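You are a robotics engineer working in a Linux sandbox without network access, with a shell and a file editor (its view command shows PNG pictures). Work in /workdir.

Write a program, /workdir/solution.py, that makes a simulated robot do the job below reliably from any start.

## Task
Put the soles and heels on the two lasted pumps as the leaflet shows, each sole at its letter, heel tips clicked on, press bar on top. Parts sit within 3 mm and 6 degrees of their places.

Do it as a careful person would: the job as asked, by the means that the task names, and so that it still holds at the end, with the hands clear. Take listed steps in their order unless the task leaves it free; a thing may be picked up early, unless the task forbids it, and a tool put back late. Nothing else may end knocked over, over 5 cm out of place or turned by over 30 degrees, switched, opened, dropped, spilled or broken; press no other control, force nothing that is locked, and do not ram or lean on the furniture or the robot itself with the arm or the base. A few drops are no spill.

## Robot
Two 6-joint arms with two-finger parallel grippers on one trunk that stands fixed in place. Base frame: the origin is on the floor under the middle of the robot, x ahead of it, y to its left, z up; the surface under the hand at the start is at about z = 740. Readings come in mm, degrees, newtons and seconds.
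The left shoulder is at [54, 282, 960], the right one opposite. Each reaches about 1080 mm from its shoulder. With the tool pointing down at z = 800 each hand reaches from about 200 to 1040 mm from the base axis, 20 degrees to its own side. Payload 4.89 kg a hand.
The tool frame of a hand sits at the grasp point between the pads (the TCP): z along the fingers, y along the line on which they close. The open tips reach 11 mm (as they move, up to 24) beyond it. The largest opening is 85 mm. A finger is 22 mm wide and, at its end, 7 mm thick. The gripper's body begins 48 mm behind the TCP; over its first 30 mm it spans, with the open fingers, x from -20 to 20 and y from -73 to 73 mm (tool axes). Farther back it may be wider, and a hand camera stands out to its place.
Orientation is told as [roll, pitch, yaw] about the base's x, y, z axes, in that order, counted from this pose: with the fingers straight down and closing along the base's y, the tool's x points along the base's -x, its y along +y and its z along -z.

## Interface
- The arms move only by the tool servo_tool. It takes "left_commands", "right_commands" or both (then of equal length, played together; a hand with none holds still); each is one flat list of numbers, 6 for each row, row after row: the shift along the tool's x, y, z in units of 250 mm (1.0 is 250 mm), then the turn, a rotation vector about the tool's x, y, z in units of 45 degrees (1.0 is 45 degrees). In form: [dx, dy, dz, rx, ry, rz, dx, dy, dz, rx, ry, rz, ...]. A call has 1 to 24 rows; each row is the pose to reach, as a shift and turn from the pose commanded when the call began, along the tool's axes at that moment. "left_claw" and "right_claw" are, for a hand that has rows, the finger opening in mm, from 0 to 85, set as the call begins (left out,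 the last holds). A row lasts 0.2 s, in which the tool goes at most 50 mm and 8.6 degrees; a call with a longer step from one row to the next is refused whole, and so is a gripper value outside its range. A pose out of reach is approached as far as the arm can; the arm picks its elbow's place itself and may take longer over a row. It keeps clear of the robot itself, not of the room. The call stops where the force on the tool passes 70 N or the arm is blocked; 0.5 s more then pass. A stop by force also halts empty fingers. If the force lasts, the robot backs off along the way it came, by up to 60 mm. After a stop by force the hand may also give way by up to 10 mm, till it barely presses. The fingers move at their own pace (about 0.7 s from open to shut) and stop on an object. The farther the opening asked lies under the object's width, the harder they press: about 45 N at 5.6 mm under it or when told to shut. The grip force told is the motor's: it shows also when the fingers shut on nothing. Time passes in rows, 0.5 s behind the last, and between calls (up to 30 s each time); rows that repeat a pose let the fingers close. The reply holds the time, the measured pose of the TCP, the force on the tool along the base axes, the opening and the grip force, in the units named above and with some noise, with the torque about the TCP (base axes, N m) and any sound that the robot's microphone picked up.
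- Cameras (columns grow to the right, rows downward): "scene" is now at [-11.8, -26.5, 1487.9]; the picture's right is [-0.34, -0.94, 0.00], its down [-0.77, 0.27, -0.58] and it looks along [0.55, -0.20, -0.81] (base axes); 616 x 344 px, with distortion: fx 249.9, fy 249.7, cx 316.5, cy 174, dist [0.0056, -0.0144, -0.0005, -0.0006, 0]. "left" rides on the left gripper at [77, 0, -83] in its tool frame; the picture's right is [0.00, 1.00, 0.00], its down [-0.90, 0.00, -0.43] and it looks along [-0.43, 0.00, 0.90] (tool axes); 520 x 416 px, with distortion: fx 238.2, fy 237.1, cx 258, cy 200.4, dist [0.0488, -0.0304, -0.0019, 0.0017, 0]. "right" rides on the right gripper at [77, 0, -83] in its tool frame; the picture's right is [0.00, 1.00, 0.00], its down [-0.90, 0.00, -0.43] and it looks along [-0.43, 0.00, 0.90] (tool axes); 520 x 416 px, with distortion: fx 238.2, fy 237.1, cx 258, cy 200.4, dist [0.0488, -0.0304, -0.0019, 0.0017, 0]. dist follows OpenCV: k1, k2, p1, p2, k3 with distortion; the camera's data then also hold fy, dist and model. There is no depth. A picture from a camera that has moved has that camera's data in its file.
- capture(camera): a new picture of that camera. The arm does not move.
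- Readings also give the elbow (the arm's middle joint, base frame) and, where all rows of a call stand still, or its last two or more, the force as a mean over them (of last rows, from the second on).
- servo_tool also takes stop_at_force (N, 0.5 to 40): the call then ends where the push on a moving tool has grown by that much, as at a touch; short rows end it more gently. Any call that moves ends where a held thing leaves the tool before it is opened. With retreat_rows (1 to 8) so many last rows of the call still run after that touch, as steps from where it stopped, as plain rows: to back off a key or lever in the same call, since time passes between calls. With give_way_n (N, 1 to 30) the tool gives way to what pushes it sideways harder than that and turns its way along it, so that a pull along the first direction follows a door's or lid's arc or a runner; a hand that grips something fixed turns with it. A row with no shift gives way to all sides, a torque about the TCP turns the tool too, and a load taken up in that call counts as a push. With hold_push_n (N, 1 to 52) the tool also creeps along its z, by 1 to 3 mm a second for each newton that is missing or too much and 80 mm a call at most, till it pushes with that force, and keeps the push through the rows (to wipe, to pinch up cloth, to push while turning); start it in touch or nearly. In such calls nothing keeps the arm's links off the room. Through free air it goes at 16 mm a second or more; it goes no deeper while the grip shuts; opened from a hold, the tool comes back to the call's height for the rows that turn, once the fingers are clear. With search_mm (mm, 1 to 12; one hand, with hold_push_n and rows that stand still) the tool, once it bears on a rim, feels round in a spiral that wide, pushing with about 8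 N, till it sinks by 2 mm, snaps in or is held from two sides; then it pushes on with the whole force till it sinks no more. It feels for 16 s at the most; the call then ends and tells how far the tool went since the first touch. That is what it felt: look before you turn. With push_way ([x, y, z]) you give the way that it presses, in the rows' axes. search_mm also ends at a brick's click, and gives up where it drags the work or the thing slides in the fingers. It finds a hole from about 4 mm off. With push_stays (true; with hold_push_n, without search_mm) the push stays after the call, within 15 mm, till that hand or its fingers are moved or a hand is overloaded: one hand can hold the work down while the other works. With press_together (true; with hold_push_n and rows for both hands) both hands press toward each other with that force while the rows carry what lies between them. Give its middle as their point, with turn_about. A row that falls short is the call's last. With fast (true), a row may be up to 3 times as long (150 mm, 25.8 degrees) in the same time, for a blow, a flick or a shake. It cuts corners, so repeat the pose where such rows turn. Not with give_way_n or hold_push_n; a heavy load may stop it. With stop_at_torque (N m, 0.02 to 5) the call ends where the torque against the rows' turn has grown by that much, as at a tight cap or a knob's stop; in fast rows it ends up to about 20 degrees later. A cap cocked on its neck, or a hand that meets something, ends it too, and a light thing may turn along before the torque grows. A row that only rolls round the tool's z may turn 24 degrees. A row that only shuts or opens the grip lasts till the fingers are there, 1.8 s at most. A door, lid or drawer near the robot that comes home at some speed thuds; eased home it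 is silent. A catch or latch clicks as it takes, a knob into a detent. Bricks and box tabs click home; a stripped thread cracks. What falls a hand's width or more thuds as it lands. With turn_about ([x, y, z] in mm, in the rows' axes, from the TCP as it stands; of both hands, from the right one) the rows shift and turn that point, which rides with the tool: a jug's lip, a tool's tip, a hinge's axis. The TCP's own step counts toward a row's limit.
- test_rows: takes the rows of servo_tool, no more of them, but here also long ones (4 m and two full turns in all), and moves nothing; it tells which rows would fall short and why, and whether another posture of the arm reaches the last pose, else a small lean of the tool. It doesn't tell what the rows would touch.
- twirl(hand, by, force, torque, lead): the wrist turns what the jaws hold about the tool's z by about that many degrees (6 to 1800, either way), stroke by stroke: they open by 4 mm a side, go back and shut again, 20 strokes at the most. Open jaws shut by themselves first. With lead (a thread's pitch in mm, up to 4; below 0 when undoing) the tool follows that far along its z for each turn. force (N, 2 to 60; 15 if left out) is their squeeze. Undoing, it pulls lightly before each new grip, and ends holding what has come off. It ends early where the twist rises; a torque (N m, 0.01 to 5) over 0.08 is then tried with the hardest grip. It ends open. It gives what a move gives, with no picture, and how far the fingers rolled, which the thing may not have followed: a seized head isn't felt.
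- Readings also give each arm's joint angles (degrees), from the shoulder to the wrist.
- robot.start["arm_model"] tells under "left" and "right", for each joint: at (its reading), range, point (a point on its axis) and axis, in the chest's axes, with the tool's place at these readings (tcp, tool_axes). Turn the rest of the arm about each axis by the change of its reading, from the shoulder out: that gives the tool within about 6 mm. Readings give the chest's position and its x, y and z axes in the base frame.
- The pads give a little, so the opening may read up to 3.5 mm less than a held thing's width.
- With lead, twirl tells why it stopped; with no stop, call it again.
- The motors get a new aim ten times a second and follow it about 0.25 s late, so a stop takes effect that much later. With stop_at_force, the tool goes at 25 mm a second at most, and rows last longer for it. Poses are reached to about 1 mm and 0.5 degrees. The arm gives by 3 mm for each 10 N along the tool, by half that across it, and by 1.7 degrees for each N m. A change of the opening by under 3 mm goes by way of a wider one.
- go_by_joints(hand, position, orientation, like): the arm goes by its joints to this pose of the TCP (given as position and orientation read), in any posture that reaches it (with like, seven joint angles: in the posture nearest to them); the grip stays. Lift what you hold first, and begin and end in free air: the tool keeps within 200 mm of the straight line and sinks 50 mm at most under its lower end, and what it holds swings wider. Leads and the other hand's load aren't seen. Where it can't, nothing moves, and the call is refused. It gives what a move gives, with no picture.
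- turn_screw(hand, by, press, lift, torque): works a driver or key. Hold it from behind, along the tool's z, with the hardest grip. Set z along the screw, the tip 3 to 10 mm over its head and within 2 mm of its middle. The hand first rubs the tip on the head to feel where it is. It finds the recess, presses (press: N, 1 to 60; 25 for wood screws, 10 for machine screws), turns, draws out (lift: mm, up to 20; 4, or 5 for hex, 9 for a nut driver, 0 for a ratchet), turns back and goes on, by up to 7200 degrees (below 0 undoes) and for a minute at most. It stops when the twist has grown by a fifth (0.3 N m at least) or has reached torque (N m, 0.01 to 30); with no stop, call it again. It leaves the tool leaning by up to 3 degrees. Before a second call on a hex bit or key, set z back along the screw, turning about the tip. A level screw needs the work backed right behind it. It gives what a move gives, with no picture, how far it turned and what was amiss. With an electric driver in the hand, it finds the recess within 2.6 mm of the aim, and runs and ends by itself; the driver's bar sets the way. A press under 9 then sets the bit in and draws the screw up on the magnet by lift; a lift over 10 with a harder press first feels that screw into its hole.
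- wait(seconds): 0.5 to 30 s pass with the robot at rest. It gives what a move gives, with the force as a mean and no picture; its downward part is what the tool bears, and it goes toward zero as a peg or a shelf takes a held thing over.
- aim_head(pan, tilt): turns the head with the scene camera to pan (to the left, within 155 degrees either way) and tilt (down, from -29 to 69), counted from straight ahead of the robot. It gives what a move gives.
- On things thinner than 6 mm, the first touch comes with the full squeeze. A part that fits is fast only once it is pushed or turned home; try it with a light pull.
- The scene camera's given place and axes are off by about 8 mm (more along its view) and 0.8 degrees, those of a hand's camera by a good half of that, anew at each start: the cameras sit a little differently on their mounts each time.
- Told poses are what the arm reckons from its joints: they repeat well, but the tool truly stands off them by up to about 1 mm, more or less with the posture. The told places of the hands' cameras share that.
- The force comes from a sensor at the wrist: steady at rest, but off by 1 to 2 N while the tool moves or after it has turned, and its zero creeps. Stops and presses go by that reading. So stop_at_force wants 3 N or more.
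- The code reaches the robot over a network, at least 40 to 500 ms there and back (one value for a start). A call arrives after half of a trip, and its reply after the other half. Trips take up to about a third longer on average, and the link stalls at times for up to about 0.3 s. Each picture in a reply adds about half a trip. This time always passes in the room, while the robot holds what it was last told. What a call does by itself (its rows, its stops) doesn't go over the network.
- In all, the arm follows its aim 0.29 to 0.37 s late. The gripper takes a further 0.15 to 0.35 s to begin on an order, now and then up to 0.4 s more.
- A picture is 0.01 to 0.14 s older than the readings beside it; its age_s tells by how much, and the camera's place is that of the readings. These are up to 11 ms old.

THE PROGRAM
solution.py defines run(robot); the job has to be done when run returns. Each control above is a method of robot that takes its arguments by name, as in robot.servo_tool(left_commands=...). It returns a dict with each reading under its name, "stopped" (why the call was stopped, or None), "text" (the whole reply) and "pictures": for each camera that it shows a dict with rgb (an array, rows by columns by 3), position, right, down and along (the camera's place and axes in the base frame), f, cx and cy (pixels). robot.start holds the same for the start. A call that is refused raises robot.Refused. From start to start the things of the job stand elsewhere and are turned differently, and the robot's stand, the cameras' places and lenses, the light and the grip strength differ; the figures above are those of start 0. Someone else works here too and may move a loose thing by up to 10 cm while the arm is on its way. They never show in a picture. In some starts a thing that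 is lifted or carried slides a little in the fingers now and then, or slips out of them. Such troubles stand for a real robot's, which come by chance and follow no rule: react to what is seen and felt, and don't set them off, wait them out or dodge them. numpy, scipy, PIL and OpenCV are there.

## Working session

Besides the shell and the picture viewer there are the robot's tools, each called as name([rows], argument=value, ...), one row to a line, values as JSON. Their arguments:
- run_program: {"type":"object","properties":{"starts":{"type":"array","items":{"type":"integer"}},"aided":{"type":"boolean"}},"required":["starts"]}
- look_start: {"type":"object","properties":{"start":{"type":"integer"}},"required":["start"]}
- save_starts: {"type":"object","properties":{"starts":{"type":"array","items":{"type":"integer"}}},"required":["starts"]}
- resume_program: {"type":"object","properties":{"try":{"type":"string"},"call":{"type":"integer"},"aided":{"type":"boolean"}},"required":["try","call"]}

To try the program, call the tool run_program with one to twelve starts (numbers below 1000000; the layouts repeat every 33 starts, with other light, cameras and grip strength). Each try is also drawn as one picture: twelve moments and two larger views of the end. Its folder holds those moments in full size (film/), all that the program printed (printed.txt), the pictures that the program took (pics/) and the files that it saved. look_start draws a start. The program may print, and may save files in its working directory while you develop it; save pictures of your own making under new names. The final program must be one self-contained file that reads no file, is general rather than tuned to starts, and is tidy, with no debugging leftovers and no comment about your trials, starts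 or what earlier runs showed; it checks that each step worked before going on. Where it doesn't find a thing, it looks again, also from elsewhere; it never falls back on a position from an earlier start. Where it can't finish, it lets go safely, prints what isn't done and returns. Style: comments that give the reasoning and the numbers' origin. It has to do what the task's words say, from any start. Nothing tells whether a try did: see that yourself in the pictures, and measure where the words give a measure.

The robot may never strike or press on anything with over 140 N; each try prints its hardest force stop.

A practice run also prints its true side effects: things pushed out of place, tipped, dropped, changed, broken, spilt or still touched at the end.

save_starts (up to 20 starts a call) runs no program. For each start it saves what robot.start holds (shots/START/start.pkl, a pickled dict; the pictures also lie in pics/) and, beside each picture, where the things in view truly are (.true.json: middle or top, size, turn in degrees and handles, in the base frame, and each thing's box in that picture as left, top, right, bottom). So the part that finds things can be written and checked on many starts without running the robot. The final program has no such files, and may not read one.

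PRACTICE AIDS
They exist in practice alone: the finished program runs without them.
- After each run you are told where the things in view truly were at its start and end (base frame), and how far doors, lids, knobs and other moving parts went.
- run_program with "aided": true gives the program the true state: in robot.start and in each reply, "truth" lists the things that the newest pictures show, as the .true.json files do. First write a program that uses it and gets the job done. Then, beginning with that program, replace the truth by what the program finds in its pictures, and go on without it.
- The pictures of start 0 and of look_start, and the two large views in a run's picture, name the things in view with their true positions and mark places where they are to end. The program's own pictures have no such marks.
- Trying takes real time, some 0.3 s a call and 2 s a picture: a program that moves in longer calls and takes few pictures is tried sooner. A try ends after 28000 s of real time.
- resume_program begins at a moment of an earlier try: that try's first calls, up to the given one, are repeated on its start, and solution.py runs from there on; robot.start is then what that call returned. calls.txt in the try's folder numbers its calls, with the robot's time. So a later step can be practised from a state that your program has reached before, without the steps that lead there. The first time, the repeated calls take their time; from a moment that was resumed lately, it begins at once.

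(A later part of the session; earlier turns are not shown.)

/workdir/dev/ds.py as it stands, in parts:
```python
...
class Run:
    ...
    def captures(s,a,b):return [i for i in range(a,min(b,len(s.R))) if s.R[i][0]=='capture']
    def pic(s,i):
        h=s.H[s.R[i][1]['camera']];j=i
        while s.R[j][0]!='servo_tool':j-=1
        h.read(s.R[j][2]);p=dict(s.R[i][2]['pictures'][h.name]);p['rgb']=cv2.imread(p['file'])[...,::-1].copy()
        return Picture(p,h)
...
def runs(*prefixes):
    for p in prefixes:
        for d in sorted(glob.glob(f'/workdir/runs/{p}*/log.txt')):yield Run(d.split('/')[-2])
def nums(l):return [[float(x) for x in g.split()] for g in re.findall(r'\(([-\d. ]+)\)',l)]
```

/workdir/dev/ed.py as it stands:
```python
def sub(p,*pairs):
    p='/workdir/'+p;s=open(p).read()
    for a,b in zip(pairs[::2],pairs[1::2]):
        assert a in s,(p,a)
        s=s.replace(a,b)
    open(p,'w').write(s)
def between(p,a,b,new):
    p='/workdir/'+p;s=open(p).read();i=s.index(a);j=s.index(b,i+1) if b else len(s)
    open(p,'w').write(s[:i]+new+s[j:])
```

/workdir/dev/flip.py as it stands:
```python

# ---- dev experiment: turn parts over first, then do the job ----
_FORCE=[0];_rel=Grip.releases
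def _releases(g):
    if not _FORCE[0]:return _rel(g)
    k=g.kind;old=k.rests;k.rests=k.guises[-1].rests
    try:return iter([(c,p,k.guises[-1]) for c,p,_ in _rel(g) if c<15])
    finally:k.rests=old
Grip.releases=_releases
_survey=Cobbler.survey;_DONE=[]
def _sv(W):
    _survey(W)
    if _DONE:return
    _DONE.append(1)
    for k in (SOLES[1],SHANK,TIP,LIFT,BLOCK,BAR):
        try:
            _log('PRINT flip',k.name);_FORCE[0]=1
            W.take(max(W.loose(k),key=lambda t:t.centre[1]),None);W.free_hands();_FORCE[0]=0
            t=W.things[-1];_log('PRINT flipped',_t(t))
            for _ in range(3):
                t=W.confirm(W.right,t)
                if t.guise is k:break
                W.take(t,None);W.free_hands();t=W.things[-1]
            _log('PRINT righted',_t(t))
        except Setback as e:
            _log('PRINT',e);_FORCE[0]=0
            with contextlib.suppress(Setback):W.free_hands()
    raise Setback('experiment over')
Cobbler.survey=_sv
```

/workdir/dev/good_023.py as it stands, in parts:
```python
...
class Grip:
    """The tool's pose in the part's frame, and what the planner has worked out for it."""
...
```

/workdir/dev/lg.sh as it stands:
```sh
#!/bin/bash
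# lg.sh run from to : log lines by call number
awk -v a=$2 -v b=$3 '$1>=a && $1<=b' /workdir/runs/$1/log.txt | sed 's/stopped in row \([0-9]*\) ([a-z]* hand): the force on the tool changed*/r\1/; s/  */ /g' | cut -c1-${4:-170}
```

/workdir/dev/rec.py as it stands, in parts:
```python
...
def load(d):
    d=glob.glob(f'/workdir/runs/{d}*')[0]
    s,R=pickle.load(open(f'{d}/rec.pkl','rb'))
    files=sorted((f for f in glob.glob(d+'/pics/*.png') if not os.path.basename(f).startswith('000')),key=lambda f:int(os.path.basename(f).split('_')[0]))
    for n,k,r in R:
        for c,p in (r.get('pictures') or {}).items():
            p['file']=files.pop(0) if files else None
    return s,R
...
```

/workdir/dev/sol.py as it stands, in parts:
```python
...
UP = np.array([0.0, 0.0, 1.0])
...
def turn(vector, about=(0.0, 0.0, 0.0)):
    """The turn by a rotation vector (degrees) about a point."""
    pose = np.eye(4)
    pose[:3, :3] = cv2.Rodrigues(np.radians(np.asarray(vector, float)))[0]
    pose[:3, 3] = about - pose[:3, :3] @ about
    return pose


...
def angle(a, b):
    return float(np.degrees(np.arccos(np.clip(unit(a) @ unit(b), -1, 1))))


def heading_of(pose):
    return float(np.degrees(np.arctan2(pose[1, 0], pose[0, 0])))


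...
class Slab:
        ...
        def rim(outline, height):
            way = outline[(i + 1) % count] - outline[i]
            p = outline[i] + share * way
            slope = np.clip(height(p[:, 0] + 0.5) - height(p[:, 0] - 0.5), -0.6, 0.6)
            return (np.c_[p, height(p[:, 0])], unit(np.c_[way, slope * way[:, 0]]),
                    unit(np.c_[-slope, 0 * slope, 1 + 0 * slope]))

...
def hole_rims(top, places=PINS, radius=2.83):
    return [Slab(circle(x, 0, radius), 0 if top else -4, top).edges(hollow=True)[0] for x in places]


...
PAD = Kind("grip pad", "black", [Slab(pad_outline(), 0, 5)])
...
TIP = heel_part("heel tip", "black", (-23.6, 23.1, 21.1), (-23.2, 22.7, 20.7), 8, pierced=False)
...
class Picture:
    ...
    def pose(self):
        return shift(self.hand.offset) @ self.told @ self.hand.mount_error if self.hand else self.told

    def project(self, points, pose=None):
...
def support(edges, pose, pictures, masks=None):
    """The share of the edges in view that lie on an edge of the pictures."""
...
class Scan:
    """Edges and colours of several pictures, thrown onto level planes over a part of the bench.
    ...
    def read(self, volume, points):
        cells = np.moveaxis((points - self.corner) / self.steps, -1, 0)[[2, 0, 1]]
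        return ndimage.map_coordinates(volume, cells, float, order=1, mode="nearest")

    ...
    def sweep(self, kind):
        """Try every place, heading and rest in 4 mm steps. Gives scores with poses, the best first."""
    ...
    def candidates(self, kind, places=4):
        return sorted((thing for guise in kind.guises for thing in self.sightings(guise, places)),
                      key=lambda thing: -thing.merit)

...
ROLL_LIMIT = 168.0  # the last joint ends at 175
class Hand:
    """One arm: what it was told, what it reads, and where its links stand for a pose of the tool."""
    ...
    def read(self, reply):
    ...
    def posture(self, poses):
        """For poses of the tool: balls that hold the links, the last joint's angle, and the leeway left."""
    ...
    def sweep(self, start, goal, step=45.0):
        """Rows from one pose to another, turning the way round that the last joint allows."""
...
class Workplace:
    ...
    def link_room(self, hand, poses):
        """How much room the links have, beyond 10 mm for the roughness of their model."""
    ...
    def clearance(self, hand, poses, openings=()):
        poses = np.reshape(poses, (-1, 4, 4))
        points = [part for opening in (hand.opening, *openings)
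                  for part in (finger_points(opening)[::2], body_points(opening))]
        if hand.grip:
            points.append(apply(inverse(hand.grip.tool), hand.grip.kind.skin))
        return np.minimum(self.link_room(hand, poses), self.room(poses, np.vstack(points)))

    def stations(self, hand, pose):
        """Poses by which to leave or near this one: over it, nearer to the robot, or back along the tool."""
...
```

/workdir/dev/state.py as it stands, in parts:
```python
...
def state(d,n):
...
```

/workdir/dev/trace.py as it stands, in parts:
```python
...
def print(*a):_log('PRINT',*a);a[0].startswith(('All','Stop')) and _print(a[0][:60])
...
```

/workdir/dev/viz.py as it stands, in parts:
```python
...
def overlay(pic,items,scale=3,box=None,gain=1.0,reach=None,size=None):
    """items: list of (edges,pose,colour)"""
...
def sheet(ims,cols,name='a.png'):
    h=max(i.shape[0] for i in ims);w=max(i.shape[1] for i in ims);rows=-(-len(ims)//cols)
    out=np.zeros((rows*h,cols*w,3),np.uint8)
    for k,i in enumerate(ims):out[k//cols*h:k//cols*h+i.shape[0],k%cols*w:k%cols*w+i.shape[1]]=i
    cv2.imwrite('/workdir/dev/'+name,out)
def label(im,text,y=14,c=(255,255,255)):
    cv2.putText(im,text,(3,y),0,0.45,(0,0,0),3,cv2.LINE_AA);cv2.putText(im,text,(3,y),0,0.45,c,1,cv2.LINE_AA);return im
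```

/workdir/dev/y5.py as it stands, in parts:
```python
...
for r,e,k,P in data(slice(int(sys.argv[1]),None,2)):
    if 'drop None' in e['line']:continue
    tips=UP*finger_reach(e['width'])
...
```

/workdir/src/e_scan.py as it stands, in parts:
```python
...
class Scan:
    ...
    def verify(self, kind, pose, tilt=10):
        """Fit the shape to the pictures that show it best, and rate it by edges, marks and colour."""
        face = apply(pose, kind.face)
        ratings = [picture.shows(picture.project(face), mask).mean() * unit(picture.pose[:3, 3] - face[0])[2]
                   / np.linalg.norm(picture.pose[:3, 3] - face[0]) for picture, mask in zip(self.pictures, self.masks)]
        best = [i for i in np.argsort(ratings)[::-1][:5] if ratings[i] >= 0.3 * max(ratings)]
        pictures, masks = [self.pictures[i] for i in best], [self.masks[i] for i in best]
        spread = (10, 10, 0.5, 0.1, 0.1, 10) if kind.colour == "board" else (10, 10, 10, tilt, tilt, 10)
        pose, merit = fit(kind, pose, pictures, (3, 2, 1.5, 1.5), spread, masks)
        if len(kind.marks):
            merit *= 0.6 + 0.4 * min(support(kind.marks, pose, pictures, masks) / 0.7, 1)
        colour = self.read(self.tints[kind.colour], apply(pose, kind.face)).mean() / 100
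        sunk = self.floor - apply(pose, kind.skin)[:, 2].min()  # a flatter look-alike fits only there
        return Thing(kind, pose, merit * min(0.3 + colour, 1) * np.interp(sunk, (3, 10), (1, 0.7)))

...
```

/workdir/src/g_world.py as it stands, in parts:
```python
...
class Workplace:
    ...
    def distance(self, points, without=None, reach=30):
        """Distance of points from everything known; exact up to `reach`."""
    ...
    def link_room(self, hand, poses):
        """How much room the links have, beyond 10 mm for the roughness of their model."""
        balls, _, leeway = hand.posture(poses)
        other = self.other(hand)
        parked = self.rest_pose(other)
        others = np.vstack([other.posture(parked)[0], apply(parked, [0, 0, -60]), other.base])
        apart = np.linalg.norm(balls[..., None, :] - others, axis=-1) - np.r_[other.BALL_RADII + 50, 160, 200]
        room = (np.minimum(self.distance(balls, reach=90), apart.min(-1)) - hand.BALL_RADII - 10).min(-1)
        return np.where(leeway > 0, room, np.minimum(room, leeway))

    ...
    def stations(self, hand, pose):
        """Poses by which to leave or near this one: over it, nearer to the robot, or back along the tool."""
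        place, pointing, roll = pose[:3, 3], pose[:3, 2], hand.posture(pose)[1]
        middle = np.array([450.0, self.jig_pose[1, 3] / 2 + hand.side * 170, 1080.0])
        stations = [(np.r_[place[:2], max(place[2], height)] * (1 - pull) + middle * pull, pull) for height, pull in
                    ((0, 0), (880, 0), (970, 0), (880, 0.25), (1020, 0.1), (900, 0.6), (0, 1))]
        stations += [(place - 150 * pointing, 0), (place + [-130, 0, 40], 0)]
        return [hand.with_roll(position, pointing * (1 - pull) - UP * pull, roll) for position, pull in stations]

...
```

```bash
cd /workdir
for s in 159 168 133; do echo == $s; grep -E "PRINT| close| spot| pick|STOP" runs/024_start$s/log.txt | sed 's/ x([^)]*)//; s/ drop None//; s/stopped in row//; s/  */ /g' | cut -c1-120; done
```

```text
== 159
51 PRINT flip left outsole
55 close r left outsole 0.79(647 -21 776)h0 t1 true(0.9 -0.2 -1.9)y-0 t0
55 pick r c14.8 tip(10.5 1.0 5.2) z(0.87 -0.05 -0.50) w54/70 out(0 0 8)
62 spot (417.8 -296.9 899.5)(-96.3 114.8 30.8) tilt 145
68 PRINT flipped left outsole 1.00(400 -360 751)h-100 t168
73 close r left outsole 0.97(407 -335 752)h-99 t167 true(-0.2 -1.5 -1.4)y-180 t167
77 close r left outsole 0.96(407 -335 752)h-99 t167 true(-0.2 -1.8 -1.4)y-180 t167
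77 pick r c15.2 tip(48.6 -0.1 8.5) z(-0.32 -0.00 0.95) w45/61 out(0 0 8)
84 spot (414.1 -19.4 750.7)(84.5 -146.3 9.3) tilt 168
94 close r left outsole 0.96(360 -101 752)h-120 t167 true(-0.1 -1.4 -0.8)y180 t167
98 close r left outsole 0.92(360 -100 752)h-120 t167 true(-0.3 -1.6 -0.5)y180 t167
98 pick r c10.6 tip(13.4 0.1 -2.7) z(0.64 0.00 0.77) w54/70 out(0 0 8)
105 spot (413.6 83.6 911.3)(-72.2 26.3 123.7) tilt 60
116 close r left outsole 0.85(380 111 749)h147 t11 true(0.4 -1.1 -1.2)y-0 t11
116 PRINT righted left outsole 0.85(380 111 749)h147 t11
116 PRINT flip steel shank
120 close r steel shank 0.93(587 94 760)h7 t21 true(0.3 -0.4 -2.0)y0 t21
120 pick r c9.5 tip(-4.2 0.0 6.8) z(0.94 0.00 -0.34) w14/30 out(0 0 8)
128 spot (338.1 -128.6 828.2)(-77.5 134.3 19.0) tilt 152
134 PRINT flipped steel shank 1.00(320 -160 750)h-120 t160
139 close r steel shank 0.89(324 -153 740)h-120 t166 true(0.4 -0.6 0.7)y-180 t167
143 close r steel shank 0.91(323 -153 741)h-120 t166 true(0.5 -0.8 -0.2)y180 t167
143 pick r c8.9 tip(0.4 -0.0 -2.7) z(0.64 0.00 0.77) w14/30 out(0 0 8)
150 spot (438.5 -317.2 833.0)(-29.5 51.1 54.9) tilt 56
156 PRINT no clear way for the right hand
156 PRINT flip heel tip
156 PRINT no clear way for the right hand
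156 PRINT flip heel lift
156 PRINT no clear way for the right hand
156 PRINT flip heel block
156 PRINT no clear way for the right hand
156 PRINT flip press bar
156 PRINT no clear way for the right hand
156 PRINT Stopped: experiment over. Not done: steel shank on pump L, steel shank on pump R, cork filler on pump L, cork 
== 168
52 PRINT flip left outsole
57 close l left outsole 0.87(648 -20 775)h2 t0 true(0.4 0.7 -0.5)y0 t0
57 pick l c13.6 tip(10.5 -0.9 5.2) z(0.87 0.05 -0.50) w54/70 out(0 0 8)
64 spot (422.2 116.9 899.5)(117.1 98.3 -37.5) tilt 145
70 PRINT flipped left outsole 1.00(440 180 751)h80 t168
75 close r left outsole 0.94(434 157 751)h80 t167 true(0.4 0.1 -0.1)y-180 t167
81 close l left outsole 0.97(433 157 751)h80 t167 true(0.8 0.0 0.2)y180 t167
81 pick l c10.4 tip(12.1 0.1 -4.0) z(0.77 0.00 0.64) w54/70 out(0 0 8)
88 spot (400.0 215.8 878.8)(33.7 40.2 -74.8) tilt 48
99 close r left outsole 0.86(412 154 748)h-77 t11 true(-0.0 0.3 -0.1)y-0 t11
99 PRINT righted left outsole 0.86(412 154 748)h-77 t11
99 PRINT flip steel shank
103 close r steel shank 0.87(434 -73 753)h170 t21 true(0.3 -0.1 -1.0)y0 t21
103 pick r c21.1 tip(-4.2 -7.9 6.8) z(0.94 0.28 -0.19) w2/12 out(0 0 8)
110 spot (392.2 -136.7 828.2)(-156.3 56.9 38.2) tilt 152
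116 PRINT flipped steel shank 1.00(420 -160 750)h-40 t160
121 close r steel shank 0.88(434 -73 753)h169 t21 true(0.3 0.5 -0.6)y1 t21
121 PRINT righted steel shank 0.88(434 -73 753)h169 t21
121 PRINT flip heel tip
125 close r heel tip 0.84(771 138 758)h2 t1 true(-0.9 0.6 -0.2)y0 t0
125 pick r c9.8 tip(15.1 0.0 9.9) z(0.77 0.00 -0.64) w42/58 out(0 0 8)
132 spot (361.9 -23.3 767.3)(-112.0 64.7 72.7) tilt 114
138 PRINT flipped heel tip 1.00(360 -20 744)h-60 t180
143 close r heel tip 0.90(350 -5 744)h-58 t180 true(0.1 0.9 -0.2)y-180 t180
147 close r heel tip 0.95(350 -5 745)h-59 t1 true(0.1 0.6 -1.2)y-179 t180
147 pick r c0.0 tip(8.0 0.0 1.5) z(0.00 0.00 -1.00) w42/58 out(0 0 8)
154 spot (340.2 20.2 740.0)(0.0 0.0 40.0) tilt 0
157 play r 4 stop_at_f=5 STOP 4 (right hand): the force on the tool changed off(0.1 0.4 1.5) F(0.3 0.9 0.5) w 42.2 part(
164 close r heel tip 0.88(340 20 744)h40 t179 true(-0.3 -0.1 0.0)y180 t180
168 close r heel tip 0.91(340 20 744)h40 t180 true(-0.4 -0.1 -0.2)y180 t180
168 pick r c10.0 tip(0.9 -0.0 -1.9) z(-0.77 0.00 0.64) w42/58 out(0 0 8)
175 spot (320.7 -156.2 772.4)(49.8 -59.3 68.5) tilt 72
185 close r heel tip 0.78(323 -137 745)h79 t11 true(1.2 -0.2 -0.5)y1 t0
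185 PRINT righted heel tip 0.78(323 -137 745)h79 t11
185 PRINT flip heel lift
191 close l heel lift 0.92(766 226 746)h-44 t1 true(0.4 1.0 -0.0)y0 t0
191 pick l c12.8 tip(-0.3 -5.5 11.0) z(-0.00 -0.87 -0.50) w49/65 out(0 0 8)
198 spot (341.6 -25.2 772.8)(24.7 -140.3 -91.1) tilt 114
204 PRINT flipped heel lift 1.00(340 -20 746)h-160 t180
209 close r heel lift 0.98(337 -3 746)h-167 t179 true(-0.6 0.9 -0.4)y-180 t180
215 close l heel lift 0.99(337 -3 746)h-167 t180 true(-0.7 0.8 -0.3)y-180 t180
215 pick l c10.3 tip(2.5 -0.0 1.0) z(-0.87 0.00 0.50) w45/61 out(0 0 8)
221 PRINT the fingers met something over the heel lift
221 PRINT flip heel block
226 close l heel block 0.85(352 154 748)h-59 t1 true(-0.1 0.4 -0.5)y-0 t0
226 pick l c12.8 tip(-0.5 5.5 11.0) z(0.00 0.87 -0.50) w55/71 out(0 0 45)
233 PRINT no free spot for the heel block
233 spot (478.3 -180.2 745.3)(-8.8 10.5 -99.6) tilt 12
238 PRINT flip press bar
244 close r press bar 0.86(402 -326 744)h105 t0 true(0.5 0.4 1.0)y180 t0
244 pick r c3.0 tip(0.0 0.0 1.5) z(0.00 0.00 -1.00) w24/40 out(0 0 8)
251 spot (356.5 -258.0 759.5)(48.8 28.2 55.3) tilt 54
256 PRINT flipped press bar 1.00(360 -260 752)h60 t90
261 close r press bar 0.85(356 -258 745)h61 t1 true(-0.6 0.6 0.8)y-180 t0
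261 PRINT righted press bar 0.85(356 -258 745)h61 t1
261 PRINT Stopped: experiment over. Not done: steel shank on pump L, steel shank on pump R, cork filler on pump L, cork 
== 133
52 PRINT flip left outsole
56 close r left outsole 0.74(637 -13 774)h0 t1 true(0.6 -0.5 -0.0)y-0 t0
56 pick r c11.8 tip(3.3 -0.1 7.2) z(0.83 0.01 -0.56) w54/70 out(0 0 8)
63 spot (336.1 111.8 923.7)(144.1 52.4 -60.4) tilt 134
68 PRINT flipped left outsole 1.00(380 140 751)h40 t168
73 close r left outsole 0.95(356 125 751)h40 t167 true(1.3 0.3 -0.2)y180 t167
78 close l left outsole 0.95(356 125 752)h40 t167 true(1.3 0.1 -0.8)y180 t167
78 pick l c10.9 tip(12.1 0.1 -4.0) z(0.77 0.00 0.64) w54/70 out(0 0 8)
84 PRINT the fingers met something over the left outsole
84 PRINT flip steel shank
89 close l steel shank 0.92(510 149 760)h-92 t21 true(0.5 0.1 -1.8)y-0 t21
94 close r steel shank 0.93(510 149 760)h-92 t21 true(0.8 0.3 -1.6)y-0 t21
99 close l heel lift 0.97(560 227 747)h-90 t1 true(0.0 -0.5 -0.9)y-0 t0
99 pick l c16.5 tip(2.5 0.0 14.5) z(-0.87 0.00 -0.50) w45/51 out(0 0 8)
103 play l 10 stop_at_f=6 STOP 10 (left hand): the force on the tool changed off(0.3 -3.2 2.4) F(0.1 0.1 0.7) w 51.3 
104 PRINT the fingers met something over the heel lift
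104 PRINT flip heel tip
109 close r heel tip 0.81(763 143 758)h1 t0 true(-0.2 0.0 -0.0)y-1 t0
109 pick r c10.8 tip(15.1 0.0 9.9) z(0.77 0.00 -0.64) w42/58 out(0 0 8)
117 spot (400.7 -296.3 767.3)(95.3 80.0 -61.9) tilt 114
124 PRINT flipped heel tip 1.00(400 -300 744)h80 t180
129 close r heel tip 0.87(396 -318 744)h80 t179 true(0.6 -0.4 0.1)y-180 t180
133 close r heel tip 0.94(396 -318 744)h80 t179 true(0.8 -0.4 -0.1)y-180 t180
133 pick r c9.2 tip(-0.4 -0.0 -0.6) z(-0.64 0.00 0.77) w42/58 out(0 0 8)
140 spot (379.3 -303.8 762.4)(-61.9 -51.9 -85.1) tilt 72
151 close r heel tip 0.89(376 -320 744)h-100 t3 true(0.2 0.1 0.4)y-1 t0
151 PRINT righted heel tip 0.89(376 -320 744)h-100 t3
151 PRINT flip heel lift
157 close l heel lift 0.96(606 218 747)h-84 t0 true(0.4 -0.5 -1.0)y0 t0
157 pick l c18.6 tip(1.3 2.6 14.5) z(-0.80 0.32 -0.50) w53/69 out(0 0 8)
165 PRINT the fingers did not close on the heel lift as they should
165 PRINT flip heel block
170 close r heel block 0.88(337 21 748)h-5 t0 true(0.3 -0.4 -0.3)y-1 t0
170 pick r c10.3 tip(2.5 0.0 11.0) z(-0.87 0.00 -0.50) w51/67 out(0 0 8)
177 spot (318.8 7.0 769.9)(95.3 -80.0 61.9) tilt 114
182 PRINT flipped heel block 1.00(320 0 748)h-80 t180
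187 close r heel block 0.79(321 -17 748)h-81 t180 true(-0.1 0.5 0.4)y180 t180
191 close r heel block 0.79(321 -16 748)h-81 t180 true(-0.2 0.4 0.1)y180 t180
191 pick r c10.3 tip(2.5 -0.0 5.0) z(-0.87 0.00 0.50) w51/67 out(0 0 8)
199 spot (321.3 -47.4 765.6)(-45.7 -54.5 -70.4) tilt 66
209 close r heel block 0.91(323 -54 748)h-79 t0 true(0.4 0.4 -0.2)y0 t0
209 PRINT righted heel block 0.91(323 -54 748)h-79 t0
209 PRINT flip press bar
213 close r press bar 0.93(404 -104 745)h90 t1 true(0.0 0.3 0.3)y0 t0
213 pick r c3.0 tip(0.0 0.0 1.5) z(0.00 0.00 -1.00) w24/40 out(0 0 8)
220 spot (444.0 -139.3 759.5)(44.7 -37.5 -73.6) tilt 54
220 PRINT no clear way for the right hand
220 spot (420.0 -120.0 740.0)(0.0 0.0 100.0) tilt 0
225 PRINT Stopped: experiment over. Not done: steel shank on pump L, steel shank on pump R, cork filler on pump L, cork 
```

```bash
cd /workdir && dev/lg.sh 024_start168 215 221; dev/lg.sh 024_start133 78 84;  dev/lg.sh 024_start133 157 165; dev/lg.sh 024_start159 150 156 | head; cat > dev/z6.py <<'E'
import sys;sys.path.insert(0,'dev')
from why import *
import rec
for d,a,b in(('024_start168',217,220),('024_start133',80,83),('024_start133',100,103)):
    s,R=rec.load(d)
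    for i in range(a-1,b):
        r=R[i][2]
        if R[i][0]=='servo_tool':print(d,i,r['left_position'],r['left_joint angles'],r['left_wrist_force'],r['left_ft_torque'],r['text'][:0])
print(R[102][2]['text'][:500])
W=state('024_start159',156);h=W.right
b,roll,lee=h.posture(h.pose);print(h.pose,roll,lee,W.clearance(h,h.pose),W.link_room(h,h.pose[None]),b)
for st in W.stations(h,h.pose):
    P=np.array(h.sweep(h.pose,st,16));print(st[:3,3],W.clearance(h,P)[:14].round())
E
OMP_NUM_THREADS=1 timeout 570 python3 dev/z6.py
```

```text
215 close l heel lift 0.99(337 -3 746)h-167 t180 true(-0.7 0.8 -0.3)y-180 t180
215 pick l c10.3 tip(2.5 -0.0 1.0) z(-0.87 0.00 0.50) x(-0.5 -0.0 -0.9) w45/61 drop None out(0 0 8)
216 play l 1 claw 61 off(0.1 0.0 0.0) F(-1.2 -4.5 2.7) w 61.1 
219 play l 10 stop_at_f=6 off(-0.3 0.1 3.1) F(0.2 -0.1 -0.1) w 61.1 
220 play l 8 stop_at_f=6 off(-0.1 0.3 9.8) F(-0.7 0.3 -0.1) w 61.1 
221 PRINT the fingers met something over the heel lift
221 PRINT flip heel block
78 close l left outsole 0.95(356 125 752)h40 t167 true(1.3 0.1 -0.8)y180 t167
78 pick l c10.9 tip(12.1 0.1 -4.0) z(0.77 0.00 0.64) x(0.6 -0.0 -0.8) w54/70 drop None out(0 0 8)
79 play l 1 claw 70 off(0.0 0.0 -0.1) F(-1.9 0.3 -0.1) w 70.4 
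82 play l 10 stop_at_f=6 off(0.4 0.3 20.0) F(-0.3 -0.1 1.0) w 70.4 
83 play l 19 stop_at_f=6 off(0.4 0.3 27.5) F(-0.2 0.2 -0.2) w 70.4 
84 PRINT the fingers met something over the left outsole
84 PRINT flip steel shank
157 close l heel lift 0.96(606 218 747)h-84 t0 true(0.4 -0.5 -1.0)y0 t0
157 pick l c18.6 tip(1.3 2.6 14.5) z(-0.80 0.32 -0.50) x(-0.5 0.2 0.9) w53/69 drop None out(0 0 8)
158 play l 1 claw 69 off(-0.1 -0.1 -0.1) F(-0.7 -0.2 1.8) w 69.2 
161 play l 10 stop_at_f=6 off(-0.2 0.2 -0.3) F(-0.2 0.5 0.4) w 69.2 
162 play l 5 stop_at_f=6 off(-0.3 0.2 0.2) F(0.1 0.0 -0.3) w 69.2 
163 play l 1 claw 43 off(0.1 0.0 0.2) F(0.3 0.0 0.7) w 45.5 
164 play l 1 claw 69 off(-0.1 0.0 0.0) F(-0.1 0.3 0.0) w 69.9 
165 PRINT the fingers did not close on the heel lift as they should
165 PRINT flip heel block
150 LAY_DOWN
150 spot (438.5 -317.2 833.0)(-29.5 51.1 54.9) tilt 56
153 play r 7 stop_at_f=5 off(0.6 -0.2 -0.5) F(-0.3 0.8 -0.3) w 14.1 part(-4.5 -0.6 3.1)(-0.0 0.2 0.2)
154 play r 4 stop_at_f=5 off(-0.2 -0.1 0.0) F(0.2 -0.8 0.1) w 14.1 part(-0.3 0.1 -0.0)(-0.2 -0.4 -0.1)
155 play r 1 claw 22 off(0.0 -0.1 0.0) F(0.0 -0.6 0.1) w 21.8 part(-0.3 0.1 -0.1)(-0.2 -0.4 -0.1) heard=thud
156 PRINT no clear way for the right hand
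156 PRINT flip heel tip
156 PRINT no clear way for the right hand
156 PRINT flip heel lift
156 PRINT no clear way for the right hand
024_start168 216 [314.7, -6.2, 806.8] [67.6, 40.7, 0.0, 127.1, 184.0, 148.9, -108.7] [-1.0, -5.9, 2.7] [0.21, 0.35, 0.65] 
024_start168 218 [314.6, -6.4, 772.5] [67.7, 46.7, 0.0, 125.9, 189.3, 149.1, -109.7] [0.2, -0.1, -0.1] [0.04, 0.01, 0.03] 
024_start168 219 [314.8, -6.2, 771.7] [67.6, 46.6, 0.0, 125.9, 188.7, 148.9, -108.6] [-0.7, 0.3, -0.1] [-0.03, -0.05, -0.08] 
024_start133 79 [271.2, 62.9, 810.0] [69.1, 31.2, 0.0, 122.0, 119.9, 147.6, -52.3] [-5.6, 2.4, -2.7] [-0.03, -0.63, -0.73] 
024_start133 81 [272.5, 62.5, 793.0] [68.9, 33.6, 0.0, 121.9, 122.6, 147.2, -52.2] [-0.3, -0.1, 1.0] [-0.08, 0.06, -0.02] 
024_start133 82 [272.5, 62.5, 793.0] [68.9, 33.5, 0.0, 121.9, 122.6, 147.1, -52.3] [-0.2, 0.2, -0.2] [0.01, -0.03, -0.04] 
024_start133 99 [542.6, 160.6, 805.1] [26.6, 29.4, 0.0, 116.0, 149.9, 119.2, -62.6] [2.1, -0.7, 0.4] [0.08, 0.31, 0.16] 
024_start133 100 [560.4, 165.1, 787.9] [31.6, 47.8, 0.0, 85.7, 90.2, 137.7, -38.2] [1.7, -0.9, -1.4] [0.25, 0.17, 0.17] 
024_start133 102 [560.7, 195.3, 771.7] [29.3, 47.5, 0.0, 90.4, 96.5, 139.3, -40.6] [0.1, 0.1, 0.7] [0.07, -0.05, 0.0] 
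t: 376.1
left_position: [560.7, 195.3, 771.7]
left_orientation: [0.2, 60.8, -89.5]
left_wrist_force: [0.1, 0.1, 0.7]
left_ft_torque: [0.07, -0.05, 0.0]
left_grip_width: 51.3
left_grasp_force: 0.2
left_joint angles: [29.3, 47.5, 0.0, 90.4, 96.5, 139.3, -40.6]
left_elbow: [330.0, 259.9, 1246.8]
right_position: [381.6, -438.2, 1123.3]
right_orientation: [-0.3, 0.0, 0.2]
right_wrist_force: [0.9, -2.1, -1.2]
right_ft_torque: [0.3, 0.11, 0.03]
right_grip_width: 85.1
right_grasp_force: 0.1
right_joint 
[[  -0.1   -0.9    0.5  425.2]
 [  -0.1    0.5    0.9 -340.2]
 [  -1.    -0.    -0.1  879. ]
 [   0.     0.     0.     1. ]] -168.14386577949261 -0.28773155898522873 [-0.3] [-0.3] [[ 112.4 -499.6 1374.3]
 [ 149.3 -549.3 1188.3]
 [ 186.3 -599.  1002.3]
 [ 292.3 -529.1 1002.3]
 [ 305.2 -548.7  905.1]
 [ 335.  -497.   898.6]
 [ 362.2 -449.6  892.7]]
[ 425.2 -340.2  879. ] [-0.]
[ 425.2 -340.2  880. ] [-0.]
[ 425.2 -340.2  970. ] [-0. -0. -0. -0. -0. -0.]
[ 431.4 -325.   930. ] [ -0.  -4.  -8. -10.  -9.  -8.]
[ 427.7 -334.1 1026. ] [-0. -0. -0. -0. -0. -0. -0. -0. -0. -0.]
[ 440.1 -303.8 1008. ] [ -0.  -5.  -9. -11. -10.  -8.  -2.  -0.  -0.  -0.  -0.  -0.  -0.  -0.]
[ 450.  -279.5 1080. ] [-0. -3. -6. -9. -9. -8. -4. -0. -0. -0. -0. -0. -0. -0.]
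[ 350.8 -469.5  895.2] [ -0.  -0.  -0.  -1.  -9. -17. -25. -33. -42. -51.]
[ 295.2 -340.2  919. ] [ -3. -15. -26. -37. -48. -58. -68. -78. -86.]
```

```bash
cd /workdir && grep -c "no clear way" runs/02[0-3]_*/log.txt | grep -v ":0"; cat > dev/z6.py <<'E'
import sys,glob,re;sys.path.insert(0,'dev')
from why import *
import rec
C=[('024_start168',220),('024_start133',83)]
for f in sorted(glob.glob('runs/02[0-3]_*/log.txt')):
    C+=[(f.split('/')[1],int(l.split()[0])) for l in open(f) if 'PRINT' in l and 'fell short' in l]
for d,n in C:
    s,R=rec.load(d);rb=type('r',(),{'start':s});name=[k for k in R[n-1][1] if 'commands' in k][0].split('_')[0]
    h=Hand(rb,name,[]);h.read(R[n-1][2]);b,roll,lee=h.posture(h.pose)
    print(d,n,name,'J',R[n-1][2][name+'_joint angles'],'lee %.0f'%lee,'tcp',h.pose[:3,3].round(),'balls',*b[2:5].round().astype(int),np.hypot(b[:,0],b[:,1]).min().round())
E
OMP_NUM_THREADS=1 timeout 570 python3 dev/z6.py
```

```text
024_start168 220 left J [67.6, 46.6, 0.0, 125.9, 188.7, 148.9, -108.6] lee 9 tcp [315.  -6. 772.] balls [191  84 863] [ 73  36 863] [110 -53 892] 82.0
024_start133 83 left J [68.9, 33.5, 0.0, 121.9, 122.6, 147.1, -52.3] lee 12 tcp [272.  62. 793.] balls [197  47 958] [ 78   1 958] [109 -77 903] 78.0
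020_start109 356 left J [32.9, 75.0, 0.0, 0.8, 79.0, 97.0, -147.9] lee -12 tcp [ 762. -159.  932.] balls [ 720  -15 1166] [ 651 -122 1166] [ 735 -176 1171] 450.0
020_start109 362 left J [31.1, 74.9, 0.0, 1.4, 80.5, 92.7, -149.6] lee -12 tcp [ 775. -154.  929.] balls [ 734    6 1163] [ 669 -103 1163] [ 754 -155 1171] 462.0
020_start109 368 left J [31.2, 70.8, 0.0, 10.0, 85.2, 92.4, -149.4] lee -9 tcp [ 772. -155.  930.] balls [ 731    6 1163] [ 665 -102 1163] [ 751 -154 1171] 456.0
020_start109 374 left J [31.2, 70.9, 0.0, 9.5, 84.9, 92.8, -149.2] lee -10 tcp [ 772. -154.  931.] balls [ 731    6 1164] [ 665 -103 1164] [ 750 -155 1172] 456.0
020_start109 380 left J [31.7, 74.4, 0.0, 2.1, 80.4, 94.0, -149.0] lee -12 tcp [ 770. -157.  931.] balls [ 729   -2 1165] [ 662 -110 1165] [ 747 -162 1172] 457.0
020_start109 386 left J [31.8, 72.4, 0.0, 6.4, 82.6, 94.3, -149.1] lee -11 tcp [ 768. -156.  930.] balls [ 727   -2 1164] [ 660 -110 1164] [ 745 -163 1171] 454.0
020_start109 392 left J [31.9, 74.4, 0.0, 2.3, 80.3, 94.5, -148.8] lee -12 tcp [ 768. -156.  930.] balls [ 728   -4 1165] [ 661 -111 1165] [ 745 -164 1171] 456.0
020_start109 398 left J [31.8, 75.1, 0.0, 0.7, 79.7, 94.2, -148.8] lee -12 tcp [ 769. -156.  931.] balls [ 728   -2 1165] [ 661 -110 1165] [ 746 -163 1172] 456.0
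020_start109 404 left J [31.8, 74.0, 0.0, 3.1, 80.9, 94.2, -149.0] lee -12 tcp [ 769. -157.  930.] balls [ 728   -3 1165] [ 661 -111 1165] [ 746 -164 1171] 456.0
020_start109 410 left J [31.9, 72.8, 0.0, 5.7, 82.5, 94.6, -148.6] lee -11 tcp [ 769. -156.  930.] balls [ 727   -3 1164] [ 660 -111 1164] [ 745 -164 1171] 454.0
020_start109 416 left J [31.8, 75.0, 0.0, 1.0, 79.7, 94.3, -148.8] lee -12 tcp [ 769. -156.  930.] balls [ 729   -2 1165] [ 662 -110 1165] [ 746 -163 1171] 456.0
020_start109 422 left J [31.9, 73.7, 0.0, 3.7, 81.3, 94.4, -148.8] lee -12 tcp [ 769. -157.  931.] balls [ 728   -4 1165] [ 660 -111 1165] [ 745 -164 1172] 455.0
020_start112 348 left J [20.9, 63.5, 0.0, 25.2, 84.3, 66.0, 80.2] lee 8 tcp [ 775. -102.  930.] balls [ 779  137 1158] [ 733   19 1158] [ 827  -17 1150] 503.0
020_start112 354 left J [31.7, 72.3, 0.0, 4.0, 77.7, 94.4, 83.1] lee -11 tcp [ 758. -146.  942.] balls [ 725    2 1181] [ 659 -106 1181] [ 744 -159 1184] 454.0
020_start112 360 left J [31.8, 72.1, 0.0, 4.4, 77.5, 94.6, 87.2] lee -11 tcp [ 756. -146.  943.] balls [ 724    0 1182] [ 657 -107 1182] [ 742 -160 1184] 453.0
020_start112 368 left J [25.6, 54.4, 0.0, 43.0, 100.8, 81.4, 85.0] lee 46 tcp [751. -99. 923.] balls [ 719   98 1156] [ 664  -17 1156] [ 754  -60 1162] 460.0
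020_start116 364 left J [31.8, 73.2, 0.0, 2.4, 77.0, 94.5, 83.0] lee -12 tcp [ 758. -148.  941.] balls [ 725    0 1180] [ 658 -108 1180] [ 743 -161 1182] 455.0
020_start116 370 left J [25.2, 74.0, 0.0, 2.4, 74.6, 76.6, 66.8] lee -12 tcp [ 777. -128.  931.] balls [ 771   77 1170] [ 717  -38 1170] [ 807  -81 1166] 495.0
020_start116 376 left J [30.1, 74.3, 0.0, 1.1, 79.0, 90.9, 51.1] lee -12 tcp [ 776. -146.  939.] balls [ 739   19 1174] [ 675  -91 1174] [ 761 -141 1181] 467.0
020_start116 382 left J [31.8, 73.8, 0.0, 1.3, 76.1, 94.5, 87.0] lee -12 tcp [ 757. -148.  941.] balls [ 725    0 1180] [ 658 -108 1180] [ 743 -161 1182] 455.0
020_start116 388 left J [24.8, 74.0, 0.0, 2.7, 74.3, 75.3, 69.9] lee -12 tcp [ 777. -126.  930.] balls [ 774   82 1168] [ 721  -33 1168] [ 812  -75 1164] 499.0
020_start116 394 left J [30.2, 72.9, 0.0, 4.0, 80.7, 91.2, 50.8] lee -12 tcp [ 776. -147.  939.] balls [ 738   17 1174] [ 674  -93 1174] [ 760 -143 1181] 465.0
020_start116 400 left J [31.7, 73.1, 0.0, 2.3, 76.6, 94.3, 86.9] lee -12 tcp [ 757. -147.  942.] balls [ 725    1 1182] [ 658 -108 1182] [ 743 -160 1184] 456.0
020_start116 406 left J [25.3, 74.5, 0.0, 1.4, 74.0, 76.7, 66.9] lee -12 tcp [ 776. -128.  930.] balls [ 771   77 1169] [ 717  -38 1169] [ 807  -81 1165] 495.0
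020_start116 412 left J [30.2, 72.1, 0.0, 5.6, 81.4, 91.2, 50.8] lee -11 tcp [ 776. -145.  939.] balls [ 737   19 1174] [ 673  -91 1174] [ 760 -141 1180] 463.0
020_start116 418 left J [31.9, 73.2, 0.0, 2.2, 76.5, 94.7, 87.5] lee -12 tcp [ 756. -147.  942.] balls [ 724   -1 1181] [ 657 -109 1181] [ 742 -162 1183] 456.0
020_start116 424 left J [25.2, 73.5, 0.0, 3.6, 75.3, 76.4, 66.8] lee -11 tcp [ 777. -128.  930.] balls [ 771   78 1168] [ 717  -37 1168] [ 808  -80 1165] 494.0
020_start116 430 left J [30.2, 73.6, 0.0, 2.5, 79.9, 91.3, 50.1] lee -12 tcp [ 776. -146.  938.] balls [ 737   17 1173] [ 674  -93 1173] [ 760 -143 1180] 464.0
023_start173 341 left J [11.8, 58.5, 0.0, 45.7, 98.3, 81.4, -49.7] lee 52 tcp [825.  86. 837.] balls [ 785  261 1085] [ 759  137 1085] [ 857  117 1075] 540.0
```

```bash
cd /workdir && cat > dev/z1.py <<'E'
import sys;sys.path.insert(0,'dev')
from ds import *
ims=[]
for R in runs('024_start168','024_start133'):
  for n,what,kind,st,caps,l in [(int(l.split()[0]),0,TIP,0,0,l) for l in R.log if 'close' in l and 'heel tip' in l]:
        c=np.array(nums(l)[0]);P=[R.pic(i) for i in R.captures(0,n)[-2:]]
        scan=Scan(R.W,P,c-65,c+65,[TIP]);f=scan.candidates(TIP,2);U=TIP.guises[1]
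        print(n,l[-12:],[('%d %.2f t%.0f h%.0f'%(TIP.guises.index(t.guise),t.merit,angle(t.pose[:3,2],UP),heading_of(t.pose)),round(support(U.marks,t.pose if t.guise is U else t.pose@turn([180,0,0],TIP.centre),P),2)) for t in f[:3]])
        for p in P:
            im=overlay(p,[(PAD.rim[:0],np.eye(4),(0,0,0))],box=np.r_[p.project(c)-45,p.project(c)+45],size=(180,180),gain=2.2)
            ims.append(label(im,f'{n} {l[-5:]}'))
sheet(ims,7)
E
OMP_NUM_THREADS=1 timeout 300 python3 dev/z1.py
```

```text
125 6 -0.2)y0 t0 [('0 0.84 t1 h2', np.float64(0.11)), ('0 0.84 t1 h2', np.float64(0.11)), ('1 0.47 t176 h2', np.float64(0.14))]
143 2)y-180 t180 [('1 0.90 t180 h-58', np.float64(0.85)), ('1 0.90 t180 h-58', np.float64(0.85)), ('1 0.90 t180 h-58', np.float64(0.85))]
147 2)y-179 t180 [('0 0.95 t1 h-59', np.float64(0.86)), ('0 0.95 t1 h-59', np.float64(0.86)), ('0 0.95 t1 h-58', np.float64(0.86))]
164 .0)y180 t180 [('1 0.89 t180 h40', np.float64(0.86)), ('1 0.88 t179 h40', np.float64(0.86)), ('1 0.88 t179 h40', np.float64(0.86))]
168 .2)y180 t180 [('1 0.91 t180 h40', np.float64(0.86)), ('1 0.91 t180 h40', np.float64(0.86)), ('1 0.91 t180 h40', np.float64(0.86))]
185 2 -0.5)y1 t0 [('0 0.92 t1 h80', np.float64(0.07)), ('0 0.92 t1 h80', np.float64(0.07)), ('0 0.61 t5 h80', np.float64(0.08))]
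109  -0.0)y-1 t0 [('0 0.81 t0 h1', np.float64(0.05)), ('0 0.81 t0 h1', np.float64(0.05)), ('1 0.41 t179 h1', np.float64(0.07))]
129 1)y-180 t180 [('1 0.87 t179 h80', np.float64(0.92)), ('1 0.87 t179 h80', np.float64(0.92)), ('1 0.87 t179 h80', np.float64(0.92))]
133 1)y-180 t180 [('1 0.94 t179 h80', np.float64(0.93)), ('1 0.94 t179 h80', np.float64(0.93)), ('1 0.94 t179 h80', np.float64(0.93))]
151 1 0.4)y-1 t0 [('0 0.88 t3 h-100', np.float64(0.05)), ('0 0.88 t3 h-100', np.float64(0.05)), ('0 0.85 t3 h-100', np.float64(0.05))]
```

View /workdir/dev/a.png

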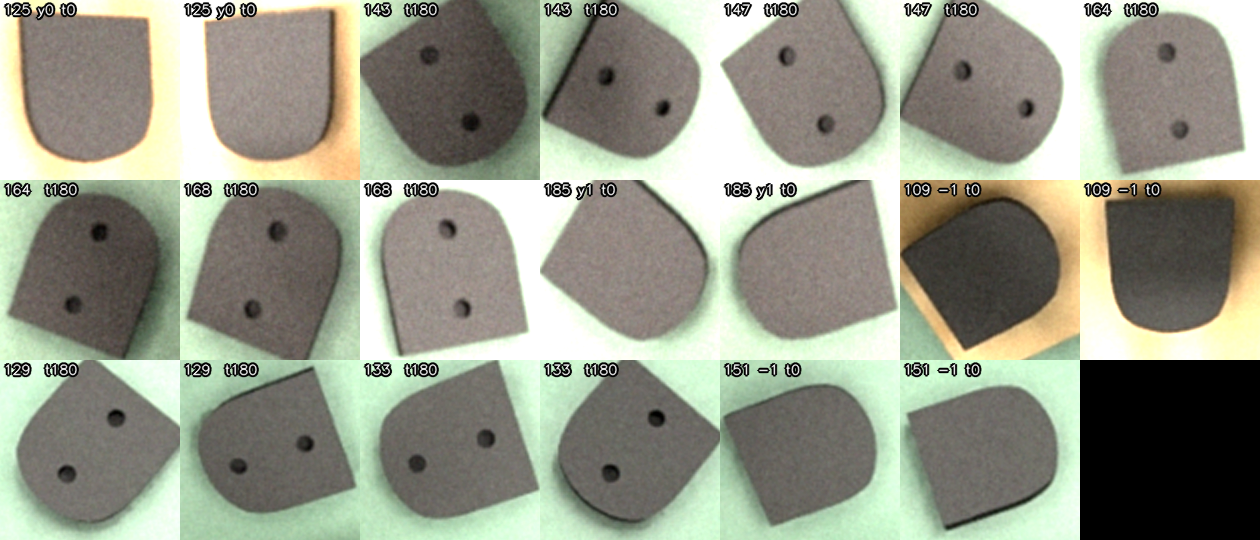

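```bash
cd /workdir && cat > /tmp/e.py <<'E'
import sys;sys.path.insert(0,'dev')
from ed import *
sub('src/e_scan.py','''        colour = self.read(''','''        if kind is TIP and support(np.vstack(hole_rims(TIP.body.high[2])), pose, pictures, masks) > 0.4:
            merit *= 0.7  # its sockets show, so it is on its back
        colour = self.read(''')
sub('src/g_world.py','''        room = (np.minimum(self.distance(balls, reach=90), apart.min(-1)) - hand.BALL_RADII - 10).min(-1)
''','''        trunk = np.hypot(balls[..., 0], balls[..., 1]) - 35
        room = (np.min([self.distance(balls, reach=90), apart.min(-1), trunk], 0) - hand.BALL_RADII - 10).min(-1)
''',
'''        place, pointing, roll = pose[:3, 3], pose[:3, 2], hand.posture(pose)[1]
''','''        place, pointing = pose[:3, 3], pose[:3, 2]
        roll = np.clip(hand.posture(pose)[1], 1 - ROLL_LIMIT, ROLL_LIMIT - 1)
''')
E
python3 /tmp/e.py; ./build.sh dev/trace.py; dev/lg.sh 023_start173 336 392 150; cat > dev/z6.py <<'E'
import sys,glob,re;sys.path.insert(0,'dev')
import rec,numpy as np
s,R=rec.load('023_start173')
for i in(338,339,340):
    n,k,r=R[i]
    if n=='servo_tool':print(i,[(a,np.round(np.reshape(b,(-1,6))[-1]*([250]*3+[45]*3)),len(b)//6) if 'comm' in a else (a,b) for a,b in k.items()],r['t'],r['left_position'],r['left_orientation'],r['left_joint angles'],r['left_wrist_force'],r['right_position'],r['stopped'],r['text'][-200:])
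E
python3 dev/z6.py
```

```text
336 play r 7 stop_at_f=6 off(-0.2 -0.3 0.2) F(-0.2 0.3 0.9) w 0.0 
337 play r 7 stop_at_f=5 off(0.3 0.3 2.3) F(-1.1 0.0 4.1) w 0.0 
338 play r 4 hold_push=5 off(0.0 0.0 0.0) F(-1.0 -0.4 4.1) w 0.0 
339 play touch 0.32
339 gauge 0.07 
339 STEP heel block on pump L 60
341 PRINT heel block on pump L: the left hand did not get there: it fell short
347 close r heel block 0.79(795 106 755)h4 t1 
347 pick r c0.8 tip(12.3 0.0 3.4) z(0.17 0.00 -0.98) x(-1.0 0.0 -0.2) w51/67 drop 0.0 out(0 0 8)
348 play r 1 claw 67 off(0.0 0.0 0.0) F(0.2 -5.0 -0.4) w 67.2 
351 play r 10 stop_at_f=6 off(0.1 0.2 -1.0) F(0.3 0.8 0.1) w 67.2 
352 play r 5 stop_at_f=6 off(0.2 0.0 0.8) F(0.3 0.3 0.0) w 67.2 
353 play r 1 claw 41 off(0.0 -0.1 0.0) F(0.3 0.2 0.2) w 49.6 
357 sight 0.68/7 (-0.4 -0.0 -5.7)(0.2 3.4 0.3) SLID 
359 sight 0.70/7 (0.0 0.1 -0.0)(0.0 -0.0 -0.1) 
361 sight 0.67/7 (-0.0 -0.0 0.0)(-0.0 -0.0 0.1) 
363 play r 10 stop_at_f=6 off(0.7 -0.6 0.7) F(0.2 -0.3 0.8) w 48.5 part(0.6 -0.6 30.8)(0.2 0.3 0.2)
364 sight 0.68/7 (-0.0 0.0 0.1)(0.0 -0.1 -0.0) 
365 play r 12 stop_at_f=8 off(-0.5 0.0 -0.2) F(0.8 0.1 0.0) w 48.5 part(0.0 -0.5 2.8)(0.2 0.2 0.1)
366 play r 5 stop_at_f=5 STOP r5 off(0.3 0.2 3.5) F(-0.3 0.0 -0.3) w 48.5 part(0.3 -0.3 0.5)(0.2 0.3 0.1)
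367 play r 1 claw 59 off(-0.3 0.1 -0.1) F(-0.4 -0.4 -1.7) w 59.2 part(0.0 -0.1 0.4)(0.2 0.2 -0.4)
373 inspect (0.1 -0.7 1.8)(-0.3 0.6 0.1) 0.74 
373 PRESS
374 play r 1 claw 14 off(0.0 0.0 0.1) F(-1.4 -0.6 1.4) w 13.9 
376 play r 16 stop_at_f=6 off(0.8 0.1 -0.1) F(-0.3 0.2 0.8) w 13.9 
377 play r 6 stop_at_f=5 STOP r6 off(-0.3 -0.5 2.9) F(0.2 -0.6 -0.2) w 13.9 
378 play r 4 hold_push=12 off(0.0 0.1 0.0) F(-2.8 -0.8 11.4) w 13.9 
379 play touch 0.87
379 STEP heel block on pump R 64
384 close r heel block 0.71(386 -521 748)h8 t2 
384 pick r c0.0 tip(8.0 0.0 1.5) z(0.00 0.00 -1.00) x(-1.0 0.0 0.0) w51/67 drop 0.0 out(0 0 8)
385 play r 1 claw 67 off(0.2 0.0 0.0) F(0.7 -2.8 0.0) w 67.2 
388 play r 10 stop_at_f=6 off(0.4 0.4 0.5) F(-0.3 0.7 -0.4) w 67.2 
389 play r 6 stop_at_f=6 off(-0.3 -0.5 -0.4) F(0.1 -0.2 -0.1) w 67.2 
390 play r 1 claw 41 off(-0.1 0.1 -0.1) F(0.4 -0.2 -0.1) w 50.0 
391 PRINT heel block on pump R: the heel block slipped out
392 play r 1 claw 41 STOP stopped in row 1 (right hand): the held thing left the tool; off(0.1 -0.1 -0.2) F(0.2 -0.3 -0.8) w 41.1 
338 [('right_commands', array([ -0.,   0., -32.,   0.,   0.,   0.]), 3)] 743.0 [379.2, 599.1, 1121.3] [0.2, 0.2, 0.1] [-50.5, -20.8, 0.0, 109.9, 89.1, 90.3, -50.5] [1.0, -0.3, -0.2] [750.9, -382.6, 932.6] None 325.2]
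right joints allow a turn about the tool's z of: [180.0, -160.0]
chest position: [-0.2, 0.1, 960.2]
chest axes: [[1.0, 0.0, 0.0], [0.0, 1.0, 0.0], [0.0, 0.0, 1.0]]
head pan, tilt: [-24.3, 51.8]
339 [('right_commands', array([ 371., -136., -188.,    0.,   -0.,    0.]), 11)] 746.9 [379.3, 599.0, 1121.3] [0.2, 0.2, 0.0] [-50.5, -20.8, 0.0, 109.9, 89.1, 90.3, -50.5] [0.7, -0.4, -0.6] [379.4, -517.6, 1120.2] None right joints allow a turn about the tool's z of: [210.0, -130.0]
chest position: [-0.2, 0.1, 960.2]
chest axes: [[1.0, -0.0001, 0.0], [0.0001, 1.0, 0.0], [0.0, 0.0, 1.0]]
head pan, tilt: [-24.3, 51.8]
340 [('left_commands', array([-447., -515.,  281.,   11.,    2.,   61.]), 18)] 751.5 [825.0, 86.0, 837.0] [-10.1, -2.7, -60.8] [11.8, 58.5, 0.0, 45.7, 98.3, 81.4, -49.7] [-0.7, -1.9, -0.4] [379.5, -517.7, 1120.3] None oints allow a turn about the tool's z of: [120.0, -220.0]
chest position: [-0.2, 0.1, 960.2]
chest axes: [[1.0, -0.0002, 0.0001], [0.0002, 1.0, 0.0], [-0.0001, 0.0, 1.0]]
head pan, tilt: [-24.3, 51.8]
```

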